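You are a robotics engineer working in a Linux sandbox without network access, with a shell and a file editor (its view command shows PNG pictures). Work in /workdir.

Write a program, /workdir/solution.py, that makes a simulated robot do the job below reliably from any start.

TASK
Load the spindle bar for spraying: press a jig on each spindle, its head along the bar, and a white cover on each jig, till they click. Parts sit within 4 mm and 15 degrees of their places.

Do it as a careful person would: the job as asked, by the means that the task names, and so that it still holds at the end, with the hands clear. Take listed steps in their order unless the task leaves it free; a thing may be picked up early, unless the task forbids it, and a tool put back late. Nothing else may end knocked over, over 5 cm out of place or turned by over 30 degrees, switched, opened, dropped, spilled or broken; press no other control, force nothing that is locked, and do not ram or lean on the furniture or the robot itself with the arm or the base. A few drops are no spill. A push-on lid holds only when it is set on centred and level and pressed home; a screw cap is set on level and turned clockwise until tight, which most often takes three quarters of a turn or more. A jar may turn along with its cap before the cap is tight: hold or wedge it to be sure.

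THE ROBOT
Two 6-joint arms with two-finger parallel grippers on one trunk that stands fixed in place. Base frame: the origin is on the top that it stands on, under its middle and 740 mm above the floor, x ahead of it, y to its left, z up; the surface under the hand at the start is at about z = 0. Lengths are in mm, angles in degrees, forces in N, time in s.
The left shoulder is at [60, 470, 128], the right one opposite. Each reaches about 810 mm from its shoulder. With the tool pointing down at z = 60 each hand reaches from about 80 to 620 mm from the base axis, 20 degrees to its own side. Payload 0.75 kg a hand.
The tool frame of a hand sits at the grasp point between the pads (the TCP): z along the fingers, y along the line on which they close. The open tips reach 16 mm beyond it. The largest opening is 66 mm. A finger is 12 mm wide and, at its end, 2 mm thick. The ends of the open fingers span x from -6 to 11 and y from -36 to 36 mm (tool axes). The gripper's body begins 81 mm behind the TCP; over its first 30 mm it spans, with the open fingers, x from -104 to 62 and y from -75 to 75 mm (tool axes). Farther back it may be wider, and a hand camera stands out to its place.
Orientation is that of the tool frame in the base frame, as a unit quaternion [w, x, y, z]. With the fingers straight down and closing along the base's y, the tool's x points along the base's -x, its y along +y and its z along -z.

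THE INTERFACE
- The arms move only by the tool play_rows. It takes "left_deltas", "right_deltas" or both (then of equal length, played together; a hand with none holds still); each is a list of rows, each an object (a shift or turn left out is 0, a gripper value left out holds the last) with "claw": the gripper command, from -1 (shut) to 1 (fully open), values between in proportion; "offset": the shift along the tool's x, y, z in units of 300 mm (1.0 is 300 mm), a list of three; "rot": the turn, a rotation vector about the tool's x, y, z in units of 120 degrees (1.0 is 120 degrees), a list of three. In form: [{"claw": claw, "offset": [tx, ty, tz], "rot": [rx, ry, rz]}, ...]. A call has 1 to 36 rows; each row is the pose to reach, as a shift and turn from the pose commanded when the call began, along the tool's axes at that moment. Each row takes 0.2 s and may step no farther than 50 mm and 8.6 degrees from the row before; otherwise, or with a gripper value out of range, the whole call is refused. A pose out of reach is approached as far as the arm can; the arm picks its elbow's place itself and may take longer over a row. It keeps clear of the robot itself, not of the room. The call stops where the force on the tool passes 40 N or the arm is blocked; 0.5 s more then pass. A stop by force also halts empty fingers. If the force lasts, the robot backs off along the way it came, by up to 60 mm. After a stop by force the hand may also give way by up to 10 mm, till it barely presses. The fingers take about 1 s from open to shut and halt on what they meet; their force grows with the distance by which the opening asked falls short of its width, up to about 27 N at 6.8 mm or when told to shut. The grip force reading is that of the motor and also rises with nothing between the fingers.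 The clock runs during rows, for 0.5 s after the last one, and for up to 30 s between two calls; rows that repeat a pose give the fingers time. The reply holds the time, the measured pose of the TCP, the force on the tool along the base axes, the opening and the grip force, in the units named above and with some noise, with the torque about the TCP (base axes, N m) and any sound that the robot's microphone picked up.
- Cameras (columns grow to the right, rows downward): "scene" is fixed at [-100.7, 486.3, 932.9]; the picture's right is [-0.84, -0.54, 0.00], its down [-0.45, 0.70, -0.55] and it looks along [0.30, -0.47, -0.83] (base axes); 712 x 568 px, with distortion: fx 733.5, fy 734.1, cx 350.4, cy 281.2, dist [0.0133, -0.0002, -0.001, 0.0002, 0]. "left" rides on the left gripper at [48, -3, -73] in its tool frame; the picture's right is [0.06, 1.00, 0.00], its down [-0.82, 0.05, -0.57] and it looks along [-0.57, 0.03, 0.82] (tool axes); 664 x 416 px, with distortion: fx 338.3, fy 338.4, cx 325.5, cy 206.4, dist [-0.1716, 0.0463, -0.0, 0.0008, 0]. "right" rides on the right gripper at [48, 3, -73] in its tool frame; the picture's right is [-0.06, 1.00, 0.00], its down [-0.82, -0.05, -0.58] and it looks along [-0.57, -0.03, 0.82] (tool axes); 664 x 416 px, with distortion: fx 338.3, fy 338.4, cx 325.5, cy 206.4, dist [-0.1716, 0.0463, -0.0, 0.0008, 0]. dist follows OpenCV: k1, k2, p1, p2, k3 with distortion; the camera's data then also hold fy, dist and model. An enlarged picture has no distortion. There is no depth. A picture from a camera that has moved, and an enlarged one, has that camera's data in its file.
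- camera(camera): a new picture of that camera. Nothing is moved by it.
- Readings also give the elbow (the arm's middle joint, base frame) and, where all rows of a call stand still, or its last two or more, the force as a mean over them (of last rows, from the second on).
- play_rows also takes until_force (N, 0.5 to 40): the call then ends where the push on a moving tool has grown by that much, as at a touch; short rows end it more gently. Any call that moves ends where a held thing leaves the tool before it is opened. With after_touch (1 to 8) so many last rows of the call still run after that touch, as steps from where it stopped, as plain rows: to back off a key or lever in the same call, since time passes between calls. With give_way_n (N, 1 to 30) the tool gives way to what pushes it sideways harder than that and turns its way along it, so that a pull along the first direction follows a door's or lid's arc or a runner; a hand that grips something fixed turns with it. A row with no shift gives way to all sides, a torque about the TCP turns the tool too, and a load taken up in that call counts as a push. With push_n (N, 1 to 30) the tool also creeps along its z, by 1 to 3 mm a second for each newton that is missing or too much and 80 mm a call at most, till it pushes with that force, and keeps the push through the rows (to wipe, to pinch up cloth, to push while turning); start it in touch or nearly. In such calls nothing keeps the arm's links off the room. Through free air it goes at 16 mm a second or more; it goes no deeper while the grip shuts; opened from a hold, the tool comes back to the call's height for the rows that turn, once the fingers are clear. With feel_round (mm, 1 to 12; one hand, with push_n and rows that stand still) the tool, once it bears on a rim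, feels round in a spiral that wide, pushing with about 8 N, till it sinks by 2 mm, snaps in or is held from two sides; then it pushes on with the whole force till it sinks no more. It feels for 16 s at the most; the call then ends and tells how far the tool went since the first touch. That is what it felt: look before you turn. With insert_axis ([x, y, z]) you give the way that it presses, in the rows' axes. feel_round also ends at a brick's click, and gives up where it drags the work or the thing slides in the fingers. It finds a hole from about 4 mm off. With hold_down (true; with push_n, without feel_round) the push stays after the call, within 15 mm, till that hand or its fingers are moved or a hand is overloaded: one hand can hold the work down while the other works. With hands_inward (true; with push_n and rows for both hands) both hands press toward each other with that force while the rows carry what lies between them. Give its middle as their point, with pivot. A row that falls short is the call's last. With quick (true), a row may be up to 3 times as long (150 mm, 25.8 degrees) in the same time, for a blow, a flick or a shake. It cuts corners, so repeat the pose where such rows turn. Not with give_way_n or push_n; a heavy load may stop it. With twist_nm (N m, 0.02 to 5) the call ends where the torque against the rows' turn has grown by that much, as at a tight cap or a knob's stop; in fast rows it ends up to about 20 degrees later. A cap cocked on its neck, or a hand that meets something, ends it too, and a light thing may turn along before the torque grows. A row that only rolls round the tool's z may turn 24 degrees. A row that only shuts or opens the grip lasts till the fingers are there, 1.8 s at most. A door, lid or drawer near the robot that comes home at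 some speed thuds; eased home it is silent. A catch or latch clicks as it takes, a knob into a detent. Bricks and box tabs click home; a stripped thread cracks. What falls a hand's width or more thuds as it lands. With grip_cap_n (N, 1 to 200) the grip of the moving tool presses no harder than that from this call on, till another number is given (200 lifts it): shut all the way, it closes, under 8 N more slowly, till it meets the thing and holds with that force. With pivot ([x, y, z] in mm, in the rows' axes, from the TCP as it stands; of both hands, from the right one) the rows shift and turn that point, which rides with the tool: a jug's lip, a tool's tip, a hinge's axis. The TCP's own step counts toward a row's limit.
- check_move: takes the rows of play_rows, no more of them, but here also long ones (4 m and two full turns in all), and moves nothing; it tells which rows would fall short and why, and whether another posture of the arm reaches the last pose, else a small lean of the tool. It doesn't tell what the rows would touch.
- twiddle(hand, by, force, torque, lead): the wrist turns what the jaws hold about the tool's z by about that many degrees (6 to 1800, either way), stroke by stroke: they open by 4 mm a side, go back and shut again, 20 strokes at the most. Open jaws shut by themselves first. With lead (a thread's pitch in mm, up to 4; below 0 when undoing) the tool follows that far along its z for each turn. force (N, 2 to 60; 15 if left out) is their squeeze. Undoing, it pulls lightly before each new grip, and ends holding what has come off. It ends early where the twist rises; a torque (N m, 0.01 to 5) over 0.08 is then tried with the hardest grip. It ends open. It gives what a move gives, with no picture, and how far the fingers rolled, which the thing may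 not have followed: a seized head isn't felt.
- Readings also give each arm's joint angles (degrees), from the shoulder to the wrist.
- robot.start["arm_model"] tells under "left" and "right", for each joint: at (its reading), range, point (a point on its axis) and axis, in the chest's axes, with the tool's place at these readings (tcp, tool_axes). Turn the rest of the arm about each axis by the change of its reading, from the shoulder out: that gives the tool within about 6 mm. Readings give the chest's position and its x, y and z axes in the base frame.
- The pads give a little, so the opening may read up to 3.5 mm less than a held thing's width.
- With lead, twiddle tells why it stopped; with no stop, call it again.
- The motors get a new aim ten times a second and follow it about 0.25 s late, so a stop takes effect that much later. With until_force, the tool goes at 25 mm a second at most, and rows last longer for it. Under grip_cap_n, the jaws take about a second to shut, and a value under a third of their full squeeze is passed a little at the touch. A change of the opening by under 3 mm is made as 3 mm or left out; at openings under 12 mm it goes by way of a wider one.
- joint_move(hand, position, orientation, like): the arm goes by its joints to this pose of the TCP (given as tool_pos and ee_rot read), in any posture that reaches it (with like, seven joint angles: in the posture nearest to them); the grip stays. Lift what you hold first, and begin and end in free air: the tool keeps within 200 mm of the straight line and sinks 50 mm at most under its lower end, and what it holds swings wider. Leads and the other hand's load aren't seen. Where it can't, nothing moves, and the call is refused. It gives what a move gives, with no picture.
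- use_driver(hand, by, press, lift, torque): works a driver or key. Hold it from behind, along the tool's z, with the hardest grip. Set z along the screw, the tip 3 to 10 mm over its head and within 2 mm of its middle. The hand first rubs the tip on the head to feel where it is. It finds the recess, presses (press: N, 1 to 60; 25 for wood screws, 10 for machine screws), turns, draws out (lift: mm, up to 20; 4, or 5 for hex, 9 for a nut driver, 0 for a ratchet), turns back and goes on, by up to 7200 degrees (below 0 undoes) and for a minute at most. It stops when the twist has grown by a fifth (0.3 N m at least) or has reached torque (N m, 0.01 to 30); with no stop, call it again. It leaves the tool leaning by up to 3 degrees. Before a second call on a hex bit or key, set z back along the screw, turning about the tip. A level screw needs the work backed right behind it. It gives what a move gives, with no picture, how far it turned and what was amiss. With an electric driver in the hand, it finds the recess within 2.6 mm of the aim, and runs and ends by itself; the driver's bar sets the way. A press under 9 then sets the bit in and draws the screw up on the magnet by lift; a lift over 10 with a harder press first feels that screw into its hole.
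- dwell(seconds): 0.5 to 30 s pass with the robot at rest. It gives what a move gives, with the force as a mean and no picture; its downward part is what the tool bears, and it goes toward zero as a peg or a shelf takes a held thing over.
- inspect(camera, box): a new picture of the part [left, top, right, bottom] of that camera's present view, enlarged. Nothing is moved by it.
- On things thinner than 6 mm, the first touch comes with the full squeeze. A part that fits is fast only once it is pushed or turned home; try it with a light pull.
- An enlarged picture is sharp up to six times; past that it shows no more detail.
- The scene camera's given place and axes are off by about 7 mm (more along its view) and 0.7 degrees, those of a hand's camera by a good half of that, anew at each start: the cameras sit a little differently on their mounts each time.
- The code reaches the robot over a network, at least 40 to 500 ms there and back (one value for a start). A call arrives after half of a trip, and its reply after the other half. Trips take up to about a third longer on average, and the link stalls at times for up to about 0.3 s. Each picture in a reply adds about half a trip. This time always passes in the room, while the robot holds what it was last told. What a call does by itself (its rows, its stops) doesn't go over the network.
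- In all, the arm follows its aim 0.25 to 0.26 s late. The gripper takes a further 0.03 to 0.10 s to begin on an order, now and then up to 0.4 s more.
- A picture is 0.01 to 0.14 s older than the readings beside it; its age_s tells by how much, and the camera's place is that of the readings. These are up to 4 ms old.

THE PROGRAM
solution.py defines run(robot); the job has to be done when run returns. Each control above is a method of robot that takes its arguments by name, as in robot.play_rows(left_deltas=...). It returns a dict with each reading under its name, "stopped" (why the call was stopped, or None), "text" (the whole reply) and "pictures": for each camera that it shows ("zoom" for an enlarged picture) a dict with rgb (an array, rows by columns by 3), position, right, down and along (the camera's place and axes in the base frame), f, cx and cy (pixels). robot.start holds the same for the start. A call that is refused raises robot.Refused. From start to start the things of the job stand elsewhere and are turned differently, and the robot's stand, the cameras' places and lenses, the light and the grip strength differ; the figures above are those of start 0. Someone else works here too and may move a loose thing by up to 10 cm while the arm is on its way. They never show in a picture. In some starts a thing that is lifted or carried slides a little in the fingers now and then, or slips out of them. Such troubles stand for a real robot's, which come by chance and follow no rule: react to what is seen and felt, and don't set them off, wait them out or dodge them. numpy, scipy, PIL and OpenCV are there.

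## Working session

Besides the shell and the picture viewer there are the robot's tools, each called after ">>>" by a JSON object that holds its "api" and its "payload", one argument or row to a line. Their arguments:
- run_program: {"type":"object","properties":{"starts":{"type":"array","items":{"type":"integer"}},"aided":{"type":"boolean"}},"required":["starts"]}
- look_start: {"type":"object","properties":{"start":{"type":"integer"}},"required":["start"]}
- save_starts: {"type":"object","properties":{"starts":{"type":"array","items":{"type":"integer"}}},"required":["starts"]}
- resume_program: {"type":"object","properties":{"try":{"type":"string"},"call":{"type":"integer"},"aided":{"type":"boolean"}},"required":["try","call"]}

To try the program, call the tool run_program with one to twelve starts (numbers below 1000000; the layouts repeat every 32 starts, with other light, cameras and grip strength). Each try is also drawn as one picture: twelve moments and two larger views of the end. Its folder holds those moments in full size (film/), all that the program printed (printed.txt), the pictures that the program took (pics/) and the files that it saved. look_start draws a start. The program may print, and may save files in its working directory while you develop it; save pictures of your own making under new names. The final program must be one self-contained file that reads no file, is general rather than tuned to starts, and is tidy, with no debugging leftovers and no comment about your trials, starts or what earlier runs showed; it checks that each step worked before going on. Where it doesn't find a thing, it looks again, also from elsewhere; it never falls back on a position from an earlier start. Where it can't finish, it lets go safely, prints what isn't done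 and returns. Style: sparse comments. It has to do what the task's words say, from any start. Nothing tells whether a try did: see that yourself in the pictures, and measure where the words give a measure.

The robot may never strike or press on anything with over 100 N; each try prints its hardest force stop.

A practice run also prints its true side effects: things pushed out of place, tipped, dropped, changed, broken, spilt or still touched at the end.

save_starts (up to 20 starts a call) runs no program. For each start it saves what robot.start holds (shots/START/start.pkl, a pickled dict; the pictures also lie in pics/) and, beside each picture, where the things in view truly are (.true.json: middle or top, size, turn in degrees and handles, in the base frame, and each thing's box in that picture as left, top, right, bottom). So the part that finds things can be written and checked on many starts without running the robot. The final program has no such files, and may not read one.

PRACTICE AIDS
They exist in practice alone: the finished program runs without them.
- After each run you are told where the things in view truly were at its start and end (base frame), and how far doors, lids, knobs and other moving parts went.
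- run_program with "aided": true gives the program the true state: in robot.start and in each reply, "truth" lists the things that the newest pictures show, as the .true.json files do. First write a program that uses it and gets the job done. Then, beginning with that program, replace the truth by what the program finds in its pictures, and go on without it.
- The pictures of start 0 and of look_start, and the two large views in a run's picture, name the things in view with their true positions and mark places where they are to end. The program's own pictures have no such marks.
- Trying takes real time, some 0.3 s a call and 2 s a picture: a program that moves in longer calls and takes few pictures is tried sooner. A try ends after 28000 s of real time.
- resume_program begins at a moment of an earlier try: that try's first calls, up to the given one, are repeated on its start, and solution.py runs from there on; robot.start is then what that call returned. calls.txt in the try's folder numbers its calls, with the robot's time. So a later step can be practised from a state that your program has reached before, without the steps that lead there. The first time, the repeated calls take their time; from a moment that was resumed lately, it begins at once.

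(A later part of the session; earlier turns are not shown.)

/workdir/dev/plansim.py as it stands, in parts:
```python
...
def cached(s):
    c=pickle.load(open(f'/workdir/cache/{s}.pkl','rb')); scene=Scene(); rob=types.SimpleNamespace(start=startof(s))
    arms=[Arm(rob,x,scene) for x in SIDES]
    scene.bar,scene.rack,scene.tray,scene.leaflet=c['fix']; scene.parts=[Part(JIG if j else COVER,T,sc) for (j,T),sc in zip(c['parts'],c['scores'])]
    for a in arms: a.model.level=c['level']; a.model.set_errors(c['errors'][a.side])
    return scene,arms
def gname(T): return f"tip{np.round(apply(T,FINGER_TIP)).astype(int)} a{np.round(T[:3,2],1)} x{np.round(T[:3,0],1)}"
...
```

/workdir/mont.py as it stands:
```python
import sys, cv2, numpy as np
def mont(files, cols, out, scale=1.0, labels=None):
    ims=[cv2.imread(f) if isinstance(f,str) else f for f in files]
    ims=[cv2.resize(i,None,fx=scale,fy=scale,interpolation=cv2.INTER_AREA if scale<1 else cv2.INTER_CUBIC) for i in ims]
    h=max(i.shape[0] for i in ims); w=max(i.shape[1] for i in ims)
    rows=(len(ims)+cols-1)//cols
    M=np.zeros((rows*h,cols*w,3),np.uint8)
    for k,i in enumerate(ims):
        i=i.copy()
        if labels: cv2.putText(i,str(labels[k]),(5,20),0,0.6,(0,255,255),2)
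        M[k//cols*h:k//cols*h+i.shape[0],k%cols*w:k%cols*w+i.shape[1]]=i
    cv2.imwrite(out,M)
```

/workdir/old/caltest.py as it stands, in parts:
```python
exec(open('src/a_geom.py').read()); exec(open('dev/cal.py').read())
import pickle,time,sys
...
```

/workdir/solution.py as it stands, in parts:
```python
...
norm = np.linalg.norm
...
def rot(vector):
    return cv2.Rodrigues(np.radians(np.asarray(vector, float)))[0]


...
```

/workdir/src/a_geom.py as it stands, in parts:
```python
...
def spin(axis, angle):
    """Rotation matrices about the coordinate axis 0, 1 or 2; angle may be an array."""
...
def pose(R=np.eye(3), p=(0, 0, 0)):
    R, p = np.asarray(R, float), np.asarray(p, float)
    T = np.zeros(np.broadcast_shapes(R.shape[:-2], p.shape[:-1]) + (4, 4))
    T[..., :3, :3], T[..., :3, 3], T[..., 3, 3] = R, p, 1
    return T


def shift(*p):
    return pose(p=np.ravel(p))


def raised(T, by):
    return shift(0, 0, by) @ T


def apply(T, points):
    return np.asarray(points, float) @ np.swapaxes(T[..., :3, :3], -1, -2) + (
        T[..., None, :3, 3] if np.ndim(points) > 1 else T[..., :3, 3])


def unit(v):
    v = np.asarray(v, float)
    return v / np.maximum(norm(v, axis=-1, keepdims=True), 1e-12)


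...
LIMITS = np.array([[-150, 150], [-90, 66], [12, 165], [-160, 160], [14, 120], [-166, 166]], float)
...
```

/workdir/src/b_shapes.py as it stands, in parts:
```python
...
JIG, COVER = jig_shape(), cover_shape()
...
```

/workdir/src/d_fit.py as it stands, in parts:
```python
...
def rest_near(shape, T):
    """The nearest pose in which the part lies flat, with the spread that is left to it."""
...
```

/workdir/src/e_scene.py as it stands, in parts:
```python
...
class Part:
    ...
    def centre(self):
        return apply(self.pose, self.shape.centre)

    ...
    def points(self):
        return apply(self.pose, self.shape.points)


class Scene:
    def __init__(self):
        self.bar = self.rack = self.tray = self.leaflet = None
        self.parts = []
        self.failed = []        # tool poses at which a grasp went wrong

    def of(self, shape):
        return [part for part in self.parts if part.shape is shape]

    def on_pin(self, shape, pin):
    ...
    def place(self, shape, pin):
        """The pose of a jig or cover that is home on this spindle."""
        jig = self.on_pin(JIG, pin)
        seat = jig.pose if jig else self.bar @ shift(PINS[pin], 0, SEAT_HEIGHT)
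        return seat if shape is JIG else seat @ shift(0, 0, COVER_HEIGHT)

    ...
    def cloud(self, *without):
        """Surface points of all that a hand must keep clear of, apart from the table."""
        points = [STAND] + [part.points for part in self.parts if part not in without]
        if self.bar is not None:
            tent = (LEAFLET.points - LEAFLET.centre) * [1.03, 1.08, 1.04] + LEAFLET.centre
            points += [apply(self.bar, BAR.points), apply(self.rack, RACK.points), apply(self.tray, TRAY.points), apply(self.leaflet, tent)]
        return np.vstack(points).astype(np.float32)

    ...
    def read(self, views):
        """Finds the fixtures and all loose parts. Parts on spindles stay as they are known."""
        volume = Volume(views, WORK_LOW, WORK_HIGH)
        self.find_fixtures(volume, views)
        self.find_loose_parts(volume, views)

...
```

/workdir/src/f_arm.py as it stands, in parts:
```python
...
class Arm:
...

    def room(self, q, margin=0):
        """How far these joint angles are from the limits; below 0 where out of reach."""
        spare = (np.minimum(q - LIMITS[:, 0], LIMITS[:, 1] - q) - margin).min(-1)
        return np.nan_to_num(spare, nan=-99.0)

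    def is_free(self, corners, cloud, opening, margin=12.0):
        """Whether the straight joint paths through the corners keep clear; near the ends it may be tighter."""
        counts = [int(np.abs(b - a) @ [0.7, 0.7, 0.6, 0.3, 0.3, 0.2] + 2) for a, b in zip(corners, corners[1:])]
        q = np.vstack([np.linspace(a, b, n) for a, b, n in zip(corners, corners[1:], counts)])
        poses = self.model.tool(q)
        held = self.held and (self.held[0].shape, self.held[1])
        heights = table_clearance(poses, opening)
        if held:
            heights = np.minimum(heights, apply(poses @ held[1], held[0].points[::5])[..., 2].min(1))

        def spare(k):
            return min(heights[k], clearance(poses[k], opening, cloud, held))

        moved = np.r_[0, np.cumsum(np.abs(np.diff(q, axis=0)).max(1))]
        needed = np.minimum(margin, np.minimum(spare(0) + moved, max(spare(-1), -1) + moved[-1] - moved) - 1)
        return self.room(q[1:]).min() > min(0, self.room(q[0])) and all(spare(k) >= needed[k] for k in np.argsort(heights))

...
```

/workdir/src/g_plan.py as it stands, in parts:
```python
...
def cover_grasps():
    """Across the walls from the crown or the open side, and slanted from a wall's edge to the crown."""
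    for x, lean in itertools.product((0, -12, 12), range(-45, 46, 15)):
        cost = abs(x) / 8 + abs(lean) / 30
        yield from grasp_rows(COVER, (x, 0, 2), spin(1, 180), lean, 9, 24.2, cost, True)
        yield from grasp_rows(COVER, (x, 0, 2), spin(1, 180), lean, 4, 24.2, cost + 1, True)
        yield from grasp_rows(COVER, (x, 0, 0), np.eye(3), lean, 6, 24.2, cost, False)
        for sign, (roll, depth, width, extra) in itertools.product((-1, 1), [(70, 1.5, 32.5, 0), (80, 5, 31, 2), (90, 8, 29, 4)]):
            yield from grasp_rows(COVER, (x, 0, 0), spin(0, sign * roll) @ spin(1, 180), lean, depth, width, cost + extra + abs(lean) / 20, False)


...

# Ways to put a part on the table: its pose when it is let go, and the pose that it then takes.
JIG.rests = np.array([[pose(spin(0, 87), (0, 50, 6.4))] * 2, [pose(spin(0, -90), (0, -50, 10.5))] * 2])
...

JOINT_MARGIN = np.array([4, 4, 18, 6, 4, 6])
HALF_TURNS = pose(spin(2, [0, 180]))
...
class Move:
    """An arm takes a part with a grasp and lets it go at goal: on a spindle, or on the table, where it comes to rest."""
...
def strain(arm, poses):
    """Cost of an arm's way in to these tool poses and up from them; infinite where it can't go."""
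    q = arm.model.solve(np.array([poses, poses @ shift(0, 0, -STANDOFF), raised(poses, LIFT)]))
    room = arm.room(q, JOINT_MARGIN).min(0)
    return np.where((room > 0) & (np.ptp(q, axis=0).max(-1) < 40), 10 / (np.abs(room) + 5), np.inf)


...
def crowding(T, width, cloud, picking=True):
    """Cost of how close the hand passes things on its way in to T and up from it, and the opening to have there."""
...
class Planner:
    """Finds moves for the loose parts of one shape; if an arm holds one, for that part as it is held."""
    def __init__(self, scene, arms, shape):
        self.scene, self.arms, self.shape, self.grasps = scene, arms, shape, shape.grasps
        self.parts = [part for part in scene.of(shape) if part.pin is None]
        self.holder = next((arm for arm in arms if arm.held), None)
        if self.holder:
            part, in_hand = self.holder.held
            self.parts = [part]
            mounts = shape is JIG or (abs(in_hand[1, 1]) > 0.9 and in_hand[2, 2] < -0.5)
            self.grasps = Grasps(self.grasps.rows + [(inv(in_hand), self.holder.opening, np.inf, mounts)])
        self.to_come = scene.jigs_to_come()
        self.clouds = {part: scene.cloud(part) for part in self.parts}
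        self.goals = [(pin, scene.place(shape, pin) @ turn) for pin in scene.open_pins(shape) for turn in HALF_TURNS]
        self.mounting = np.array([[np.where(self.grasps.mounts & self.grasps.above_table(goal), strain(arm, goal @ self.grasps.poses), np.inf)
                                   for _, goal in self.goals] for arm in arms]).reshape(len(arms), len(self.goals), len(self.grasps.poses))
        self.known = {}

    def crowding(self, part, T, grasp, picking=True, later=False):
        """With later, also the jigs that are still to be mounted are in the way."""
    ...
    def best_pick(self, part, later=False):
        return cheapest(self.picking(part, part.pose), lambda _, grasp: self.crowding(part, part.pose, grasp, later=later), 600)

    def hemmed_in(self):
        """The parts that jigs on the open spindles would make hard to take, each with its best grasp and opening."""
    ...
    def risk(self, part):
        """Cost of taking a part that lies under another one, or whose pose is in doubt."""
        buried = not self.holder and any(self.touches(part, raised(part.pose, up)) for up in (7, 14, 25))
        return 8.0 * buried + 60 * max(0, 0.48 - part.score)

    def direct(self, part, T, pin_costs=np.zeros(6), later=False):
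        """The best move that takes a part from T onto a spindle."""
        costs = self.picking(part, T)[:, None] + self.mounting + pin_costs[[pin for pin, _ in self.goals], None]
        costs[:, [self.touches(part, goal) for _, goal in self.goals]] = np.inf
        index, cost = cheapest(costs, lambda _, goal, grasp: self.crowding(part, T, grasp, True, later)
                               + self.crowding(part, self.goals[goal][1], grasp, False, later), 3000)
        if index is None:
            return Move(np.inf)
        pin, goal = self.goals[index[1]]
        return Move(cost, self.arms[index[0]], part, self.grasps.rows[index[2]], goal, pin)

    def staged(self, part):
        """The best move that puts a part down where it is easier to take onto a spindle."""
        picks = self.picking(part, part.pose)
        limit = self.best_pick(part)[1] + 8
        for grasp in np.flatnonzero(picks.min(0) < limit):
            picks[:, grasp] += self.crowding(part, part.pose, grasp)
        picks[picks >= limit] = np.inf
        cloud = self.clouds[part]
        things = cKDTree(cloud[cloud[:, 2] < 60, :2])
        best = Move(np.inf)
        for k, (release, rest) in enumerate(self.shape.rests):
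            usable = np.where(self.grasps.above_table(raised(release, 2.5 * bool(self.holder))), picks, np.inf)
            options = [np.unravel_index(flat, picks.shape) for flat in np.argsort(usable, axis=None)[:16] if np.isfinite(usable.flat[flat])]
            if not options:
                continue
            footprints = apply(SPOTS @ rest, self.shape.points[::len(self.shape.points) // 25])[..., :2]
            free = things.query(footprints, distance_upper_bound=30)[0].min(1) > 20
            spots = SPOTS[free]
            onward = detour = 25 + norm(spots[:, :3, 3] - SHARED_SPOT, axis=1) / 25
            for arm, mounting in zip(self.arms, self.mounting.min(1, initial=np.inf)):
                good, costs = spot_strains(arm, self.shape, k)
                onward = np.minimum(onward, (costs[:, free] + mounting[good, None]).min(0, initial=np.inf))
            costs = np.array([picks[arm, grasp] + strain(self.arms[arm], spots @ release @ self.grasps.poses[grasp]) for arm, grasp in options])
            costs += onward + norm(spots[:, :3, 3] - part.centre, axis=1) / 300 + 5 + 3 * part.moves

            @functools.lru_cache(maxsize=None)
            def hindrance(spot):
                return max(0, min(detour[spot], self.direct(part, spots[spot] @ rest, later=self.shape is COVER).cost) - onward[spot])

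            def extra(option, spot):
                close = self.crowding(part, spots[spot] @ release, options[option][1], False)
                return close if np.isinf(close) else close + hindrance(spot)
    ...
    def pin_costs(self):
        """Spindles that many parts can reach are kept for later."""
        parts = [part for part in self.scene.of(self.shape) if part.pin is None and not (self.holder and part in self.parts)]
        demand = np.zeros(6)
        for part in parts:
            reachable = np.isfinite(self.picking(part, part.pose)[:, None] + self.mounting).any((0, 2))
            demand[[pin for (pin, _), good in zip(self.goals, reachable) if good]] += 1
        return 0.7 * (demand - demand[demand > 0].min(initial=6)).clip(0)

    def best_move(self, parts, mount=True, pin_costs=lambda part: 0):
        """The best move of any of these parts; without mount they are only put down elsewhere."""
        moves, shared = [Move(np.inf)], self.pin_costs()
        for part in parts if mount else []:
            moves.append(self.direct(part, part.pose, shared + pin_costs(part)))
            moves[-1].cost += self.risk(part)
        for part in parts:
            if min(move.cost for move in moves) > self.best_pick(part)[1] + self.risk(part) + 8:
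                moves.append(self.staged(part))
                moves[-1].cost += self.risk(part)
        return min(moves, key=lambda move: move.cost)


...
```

View /workdir/v/a.jpg

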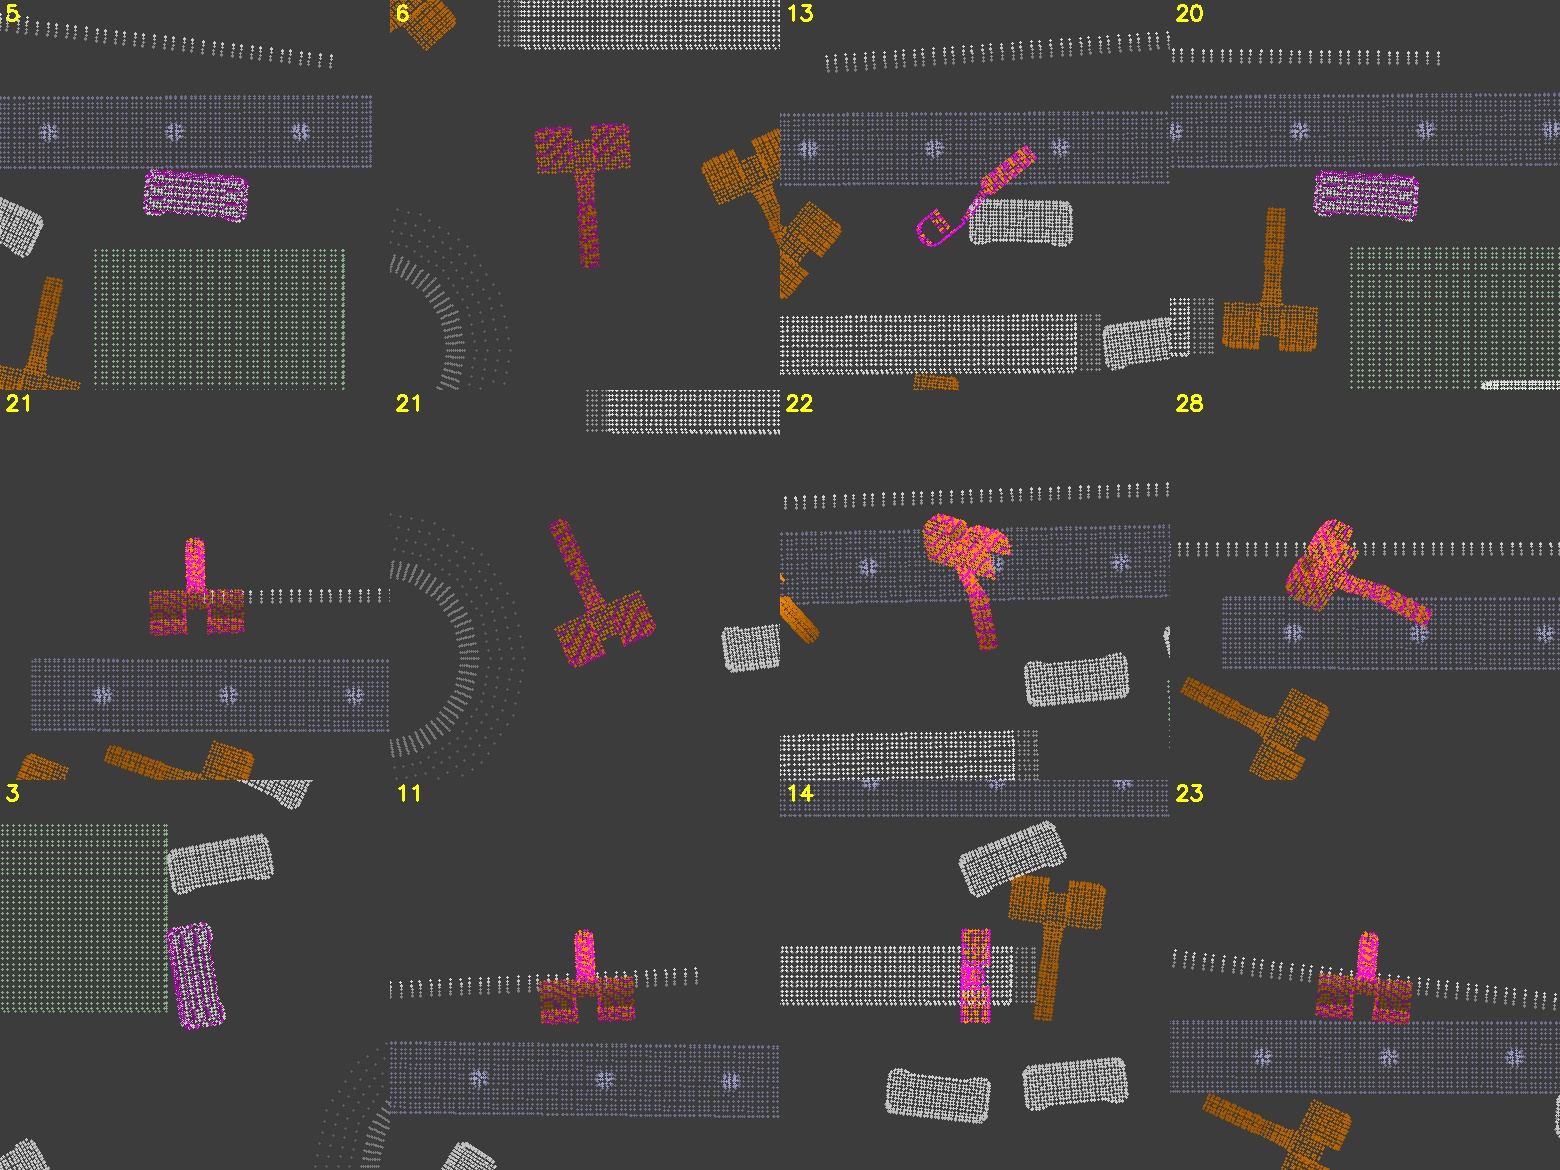

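```bash
cd /workdir && python - <<'E'
s=open('src/g_plan.py').read()
s=s.replace("[(70, 1.5, 32.5, 0), (80, 5, 31, 2), (90, 8, 29, 4)]","[(70, 1.5, 32.5, 0), (80, 5, 31, 2), (90, 8, 29, 4), (90, -5.5, 28.5, 7)]")
old=s[s.index("# Ways to put a part on the table"):s.index("SPOTS = ")]
new='''
def tipped(shape, rest, a, b, angle):
    """A rest turned about the line from a to b on the table; let go there, the part falls back."""
    T = shift(*a, 0) @ pose(rot(angle * unit([*np.subtract(b, a), 0]))) @ shift(-a[0], -a[1], 0) @ rest
    return [raised(T, -apply(T, shape.points)[:, 2].min()), rest]


# Ways to put a part on the table: its pose when it is let go, and the pose that it then takes.
FACE_DOWN, FACE_UP, STANDING = pose(spin(0, 87), (0, 50, 6.4)), pose(spin(0, -90), (0, -50, 10.5)), shift(0, 0, 15.8)
JIG.rests = np.array([[FACE_DOWN] * 2, [FACE_UP] * 2] + [tipped(JIG, rest, (s * x, 50), (s * 31, -35), -s * angle)
                     for angle in (30, 55) for rest, x in ((FACE_DOWN, 0), (FACE_UP, 31)) for s in (-1, 1)])
JIG.rest_costs = [0, 0] + [5] * 4 + [9] * 4
COVER.rests = np.array([[STANDING] * 2] + [[pose(spin(0, 90 * s), (0, 0, 12.1))] * 2 for s in (-1, 1)] + [
    tipped(COVER, STANDING, (0, -12 * s), (s, -12 * s), 22) for s in (-1, 1)])
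COVER.rest_costs = [0] * 5
'''
s=s.replace(old,new)
s=s.replace("def staged(self, part):","def staged(self, part, pin_costs):")
s=s.replace("for arm, mounting in zip(self.arms, self.mounting.min(1, initial=np.inf)):","for arm, mounting in zip(self.arms, (self.mounting + pin_costs[self.pins, None]).min(1, initial=np.inf)):")
s=s.replace("onward = detour = 25 + norm(","onward = detour = 25 + pin_costs[self.pins].min(initial=99) + norm(")
s=s.replace("/ 300 + 5 + 3 * part.moves","/ 300 + 5 + 3 * part.moves + self.shape.rest_costs[k]")
s=s.replace("self.direct(part, spots[spot] @ rest, later=self.shape is COVER)","self.direct(part, spots[spot] @ rest, pin_costs, self.shape is COVER)")
s=s.replace("pin_costs[[pin for pin, _ in self.goals], None]","pin_costs[self.pins, None]").replace("pin_costs=np.zeros(6), later=False","pin_costs, later=False")
s=s.replace("        self.mounting = np.array(","        self.pins = [pin for pin, _ in self.goals]\n        self.mounting = np.array(")
s=s.replace("demand[[pin for (pin, _), good in zip(self.goals, reachable) if good]] += 1","demand[list(itertools.compress(self.pins, reachable))] += 1")
s=s.replace("            if not options:\n","            if not options or usable.min() + 5 + self.shape.rest_costs[k] > best.cost:\n")
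i=s.index("    def best_move(")
s=s[:i]+'''    def best_move(self, parts, mount=True, hemmed=None):
        """The best move of any of these parts; without mount they are only put down elsewhere."""
        blocks = {other: 60.0 * np.array([crowding(T, width, apply(self.scene.place(JIG, pin), JIG.points))[0] > 4 for pin in range(6)])
                  for other, (T, width) in (hemmed or {}).items()}
        moves, shared = [Move(np.inf)], self.pin_costs()
        pin_costs = {part: shared + sum(block for other, block in blocks.items() if other is not part) for part in parts}
        for part in parts if mount else []:
            moves.append(self.direct(part, part.pose, pin_costs[part]))
            moves[-1].cost += self.risk(part)
        for part in parts:
            if min(move.cost for move in moves) > self.best_pick(part)[1] + self.risk(part) + 8:
                moves.append(self.staged(part, pin_costs[part] if part not in blocks else shared))
                moves[-1].cost += self.risk(part)
        return min(moves, key=lambda move: move.cost)


def next_move(scene, arms):
    """Jigs come before covers; a cover is only moved early if it is in the way, or if the jigs would hem it in."""
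    jigs, covers = Planner(scene, arms, JIG), Planner(scene, arms, COVER)
    if not jigs.goals:
        return covers.best_move(covers.parts)
    hemmed = {**jigs.hemmed_in(), **covers.hemmed_in()}
    move = jigs.best_move(jigs.parts, True, hemmed)
    if move.cost > 12:
        awkward = [jig for jig in jigs.parts if jigs.best_pick(jig)[1] > 6]
        early = [cover for cover in covers.parts if cover in hemmed
                 or (not cover.moves and any(norm(cover.centre - jig.centre) < 110 for jig in awkward))]
        move = min(move, covers.best_move(early, False), key=lambda option: option.cost)
    return move
'''
open('src/g_plan.py','w').write(s)
s=open('src/e_scene.py').read()
s=s.replace("[1.03, 1.08, 1.04]","[1.04, 1.03, 1.02]")
s=s.replace('''        return apply(self.pose, self.shape.points)

''','''        return apply(self.pose, self.shape.points)

    def lay(self):
        """Puts a pose that is nearly at rest on the table exactly there, and no pose below it."""
        rest = max(self.shape.rests[:, 1], key=lambda rest: rest[2, :3] @ self.pose[2, :3])
        flat = rest_near(self.shape, self.pose)[0]
        flat = raised(flat, rest[2, 3] - flat[2, 3])
        if np.abs(apply(flat, self.shape.points) - self.points).max() < 3.5:
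            self.pose = flat
        self.pose = raised(self.pose, max(0, -self.points[:, 2].min()))

''',1)
open('src/e_scene.py','w').write(s)
s=open('dev/plansim.py').read()
s=s.replace("    return scene,arms","    for p in scene.parts: p.lay()\n    return scene,arms")
open('dev/plansim.py','w').write(s)
E
cat > t.py <<'E'
exec(open('/workdir/dev/load.py').read())
for sh in (JIG,COVER):
    for r,q in sh.rests: P=apply(r,sh.points); print(r[2,:3].round(2),r[:3,3].round(1),P[:,2].min().round(1),P[:,2].max().round(1),'|',apply(r,sh.centre).round(1),apply(q,sh.centre).round(1))
E
python t.py; export OMP_NUM_THREADS=1 OPENBLAS_NUM_THREADS=1; (timeout 570 python dev/plansim.py q 5 6 13 20 21 3 9 > /tmp/a.txt 2>&1 & timeout 570 python dev/plansim.py q 22 28 11 14 23 1 25 >/tmp/b.txt 2>&1; wait); sort -n /tmp/a.txt /tmp/b.txt
```

```text
[0.   1.   0.05] [ 0.  50.   6.4] 0.7 20.9 | [0.  0.1 9. ] [0.  0.1 9. ]
[ 0. -1.  0.] [  0.  -50.   10.5] 0.7 20.3 | [ 0.   0.  10.5] [ 0.   0.  10.5]
[0.47 0.86 0.22] [-3.  51.1  6.4] 0.0 49.8 | [-6.4  2.4 17.2] [0.  0.1 9. ]
[-0.47  0.86  0.22] [ 3.  51.1  6.4] 0.0 49.8 | [ 6.4  2.4 17.2] [0.  0.1 9. ]
[ 0.5  -0.87  0.  ] [ -9.4 -50.   24.8] 0.0 49.5 | [-9.4  0.  24.8] [ 0.   0.  10.5]
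[-0.5  -0.87  0.  ] [  9.4 -50.   24.8] 0.0 49.5 | [ 9.4  0.  24.8] [ 0.   0.  10.5]
[0.77 0.56 0.31] [-4.9 51.8  5.8] 0.0 64.8 | [-13.8   5.1  21.3] [0.  0.1 9. ]
[-0.77  0.56  0.31] [ 4.9 51.8  5.8] 0.0 64.8 | [13.8  5.1 21.3] [0.  0.1 9. ]
[ 0.82 -0.57  0.  ] [-21.8 -50.   32.3] 0.0 64.6 | [-21.8   0.   32.3] [ 0.   0.  10.5]
[-0.82 -0.57  0.  ] [ 21.8 -50.   32.3] 0.0 64.6 | [21.8  0.  32.3] [ 0.   0.  10.5]
[0. 0. 1.] [ 0.   0.  15.8] 0.0 31.3 | [ 0.   0.  15.6] [ 0.   0.  15.6]
[ 0. -1.  0.] [ 0.   0.  12.1] -0.0 24.2 | [ 0.  -0.2 12.1] [ 0.  -0.2 12.1]
[0. 1. 0.] [ 0.   0.  12.1] -0.0 24.2 | [ 0.   0.2 12.1] [ 0.   0.2 12.1]
[ 0.   -0.37  0.93] [ 0.   6.8 18.7] 0.0 34.9 | [ 0.   6.7 18.6] [ 0.   0.  15.6]
[0.   0.37 0.93] [ 0.  -6.8 19.2] 0.0 35.4 | [ 0.  -6.7 19. ] [ 0.   0.  15.6]
1 18 J0:2 J4:1 J5:6 Js:8 J1:1 Cs:43 J3:10 J2:1 C0:5 C1:6 Cs:6 C5:1 Cs:7 C4:1 Cs:8 C2:2 Cs:12 C3:1 36s
3 20 J1:2 J3:3 J2:3 J5:4 J4:6 Js:21(7) J0:2 Cs:6 C0:1 Cs:7 C5:1 Cs:7 C4:1 Cs:8 C1:1 Cs:7 C2:1 Cs:44 Cs:12 C3:1 16s
5 21 J4:4 J5:4 Cs:14 J2:4 J3:3 Cs:48(7) Js:14 J1:5 Js:8 J0:2 C0:1 Cs:7 C5:0 Cs:11 C1:1 Cs:10 C4:1 Cs:11 C2:1 Cs:13 C3:1 31s
6 17 J3:4 J2:4 J4:3 J1:5 J5:5 J0:7 C0:5 Cs:6 C5:1 Cs:8 C4:1 Cs:7 C1:1 Cs:7 C3:1 Cs:7 C2:2 12s
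9 19 J0:1 J3:1 J4:2 J1:3 J2:9 Js:20 J5:2 Cs:8 C0:1 Cs:7 C5:1 Cs:6 C4:1 Cs:9 C3:1 C2:17(14) Cs:44 Cs:10 C1:1 40s
11 19 J0:1 J5:1 J3:5 J2:8 Js:9 J4:1 Js:23(13) J1:2 C0:6 Cs:6 C5:1 Cs:9 C1:1 Cs:9 C2:1 Cs:8 C4:1 Cs:9 C3:1 32s
13 20 J0:1 J4:1 J2:1 J1:4 Js:10 J5:1 Cs:51 Js:16 J3:1 C0:5 Cs:6 C5:1 Cs:7 C1:1 Cs:9 C4:1 Cs:9 C2:2 Cs:10 C3:1 37s
14 21 J4:2 J5:3 J0:3 Cs:7 Cs:56 J3:8 Js:9 J2:1 Js:16 J1:5 C5:1 Cs:7 C0:1 Cs:7 C1:1 Cs:6 C4:1 Cs:10 C3:1 Cs:9 C2:1 23s
20 20 J0:1 J5:3 J4:4 Js:11 Cs:44 J1:1 Js:7 J3:1 J2:2 Cs:6 C5:1 Cs:6 C0:1 Cs:10 C4:1 Cs:8 C1:1 Cs:9 C2:1 C3:19(13) 49s
21 8 J0:2 J3:2 J4:7 Js:9 J2:2 Js:22(7) J5:1 STUCK[('J', [112, 321, 9]), ('C', [129, -25, 12]), ('C', [364, -315, 12]), ('C', [71, 186, 12]), ('C', [151, 62, 12]), ('C', [80, -251, 12]), ('C', [230, -130, 19])] 27s
22 21 J4:1 J3:6 Js:8 J5:17(12) Cs:44 J0:1 J1:1 J2:1 Cs:7 C0:1 Cs:7 C5:1 Cs:6 C4:1 Cs:7 C3:1 Cs:10 C1:1 Cs:46 Cs:11 C2:2 44s
23 20 J4:4 J5:4 Js:11 Cs:11 J0:2 Js:20(12) J1:1 J3:2 J2:3 C0:1 Cs:7 C1:1 Cs:6 C5:1 Cs:11 C4:1 C3:17(13) Cs:38 Cs:11 C2:2 55s
25 21 J3:4 J4:4 J2:11 J1:3 J5:11 Cs:43 Js:12 J0:1 C0:5 Cs:7 C1:1 Cs:7 C5:1 Cs:10 C4:1 Cs:41 Cs:10 C3:1 Cs:45 Cs:11 C2:2 34s
28 19 J1:2 J0:2 J5:1 J2:2 Js:18 J4:1 Js:10 J3:1 C0:5 Cs:8 C1:1 Cs:7 C5:1 Cs:7 C4:1 Cs:7 C3:1 Cs:8 C2:1 27s
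```

```bash
cd /workdir && python - <<'E'
s=open('src/g_plan.py').read()
s=s.replace("JOINT_MARGIN = np.array([4, 4, 18, 6, 4, 6])","EASY_LIMITS = LIMITS + [[4, -4], [4, -4], [18, -3], [6, -6], [4, -4], [6, -6]]")
s=s.replace("room = arm.room(q, JOINT_MARGIN).min(0)\n    return np.where((room > 0) & (np.ptp(q, axis=0).max(-1) < 40), 10 / (np.abs(room) + 5), np.inf)",
"spare = room(q, EASY_LIMITS).min(0)\n    return np.where((spare > 0) & (np.ptp(q, axis=0).max(-1) < 40), 10 / (np.abs(spare) + 5), np.inf)")
open('src/g_plan.py','w').write(s)
s=open('src/f_arm.py').read()
old=s[s.index("    def room(self"):s.index("    def is_free(")]
s=s.replace(old,"").replace("self.room(","room(")
open('src/f_arm.py','w').write(s)
s=open('src/a_geom.py').read()
s=s.rstrip('\n')+'''


def room(q, limits=LIMITS):
    """How far these joint angles are from the limits; below 0 where out of reach."""
    return np.nan_to_num(np.minimum(q - limits[:, 0], limits[:, 1] - q).min(-1), nan=-99.0)


'''
open('src/a_geom.py','w').write(s)
s=open('src/e_scene.py').read()
s=s.replace("        if np.abs(apply(flat, self.shape.points) - self.points).max() < 3.5:","        if np.abs(apply(flat, self.shape.points) - self.points).max() < 3.5 and apply(flat, self.shape.centre)[2] > self.centre[2] - 2:")
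open('src/e_scene.py','w').write(s)
E
export OMP_NUM_THREADS=1 OPENBLAS_NUM_THREADS=1; (timeout 570 python dev/plansim.py q 21 9 20 23 > /tmp/a.txt 2>&1 & timeout 570 python dev/plansim.py v 22 >/tmp/b.txt 2>&1; wait); cat /tmp/a.txt; head -9 /tmp/b.txt
```

```text
21 19 J0:1 J2:3 J3:2 J4:7 Js:9 J5:2 Js:23(7) J1:2 C0:5 Cs:7 C1:1 Cs:7 C2:1 Cs:6 C5:1 Cs:6 C4:1 Cs:7 C3:1 32s
9 19 J0:1 J3:1 J4:2 J1:3 J2:9 Js:20 J5:1 C0:6 Cs:8 C1:1 Cs:7 C5:1 Cs:6 C4:1 Cs:9 C3:1 Cs:44 Cs:11 C2:2 35s
20 20 J0:1 J5:3 J4:4 Js:11 Cs:44 J1:1 Js:7 J3:1 J2:1 C0:6 Cs:6 C5:1 Cs:7 C1:1 Cs:7 C4:1 Cs:10 C3:1 Cs:9 C2:1 45s
23 20 J4:4 J5:3 Js:11 Cs:10 J0:2 Js:20(12) J1:1 J3:1 J2:2 C0:1 C1:6 Cs:7 C5:1 Cs:6 C4:1 Cs:12 C3:1 Cs:38 Cs:11 C2:2 48s
22 J l [144. 165.   9.] -> 4 1.1 pick 0.0 tip[ 0 -2 25] a[ 0.  -0.9 -0.5] x[ 0.   0.5 -0.9] 3.5s
22 J l [420. 115.  29.] -> 3 6.4 pick 1.8 tip[ 2 -2 18] a[ 0.6 -0.6 -0.5] x[-0.3  0.3 -0.9] 4.1s
22 J r [ 388. -197.    9.] -> (array([ 310., -320.]), np.float64(0.05)) 8.3 pick 0.2 tip[ 0 -3 25] a[ 0.  -1.  -0.3] x[ 0.   0.3 -1. ] 9.0s
22 J l [413. 259.  36.] -> 5 16.8 pick 12.3 tip[ 0 -1 18] a[ 0.2 -0.7 -0.7] x[ 0.2 -0.6  0.7] 14.6s
22 C r [384. -57.  12.] -> (array([160.,  80.]), np.float64(0.0)) 44.3 pick 1.0 tip[ 0 -6  0] a[ 0.  1. -0.] x[-1.  0. -0.] 2.7s
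22 J r [ 127. -124.    9.] -> 0 1.0 pick 0.0 tip[ 0 -2 25] a[ 0.  -0.8 -0.6] x[ 0.   0.6 -0.8] 0.7s
22 J r [ 360. -320.    9.] -> 1 1.1 pick 0.0 tip[ 0 -2 25] a[ 0.  -0.9 -0.5] x[ 0.   0.5 -0.9] 0.8s
22 J l [347. 375.   9.] -> 2 1.2 pick 0.0 tip[ 0 -1 25] a[ 0.  -0.7 -0.7] x[ 0.   0.7 -0.7] 0.7s
22 C r [ 302. -276.   12.] -> (array([ 320., -280.]), np.float64(0.93)) 6.3 pick 0.0 tip[ 0  1 -1] a[ 0.   0.9 -0.3] x[ 1. -0.  0.] 1.8s
```

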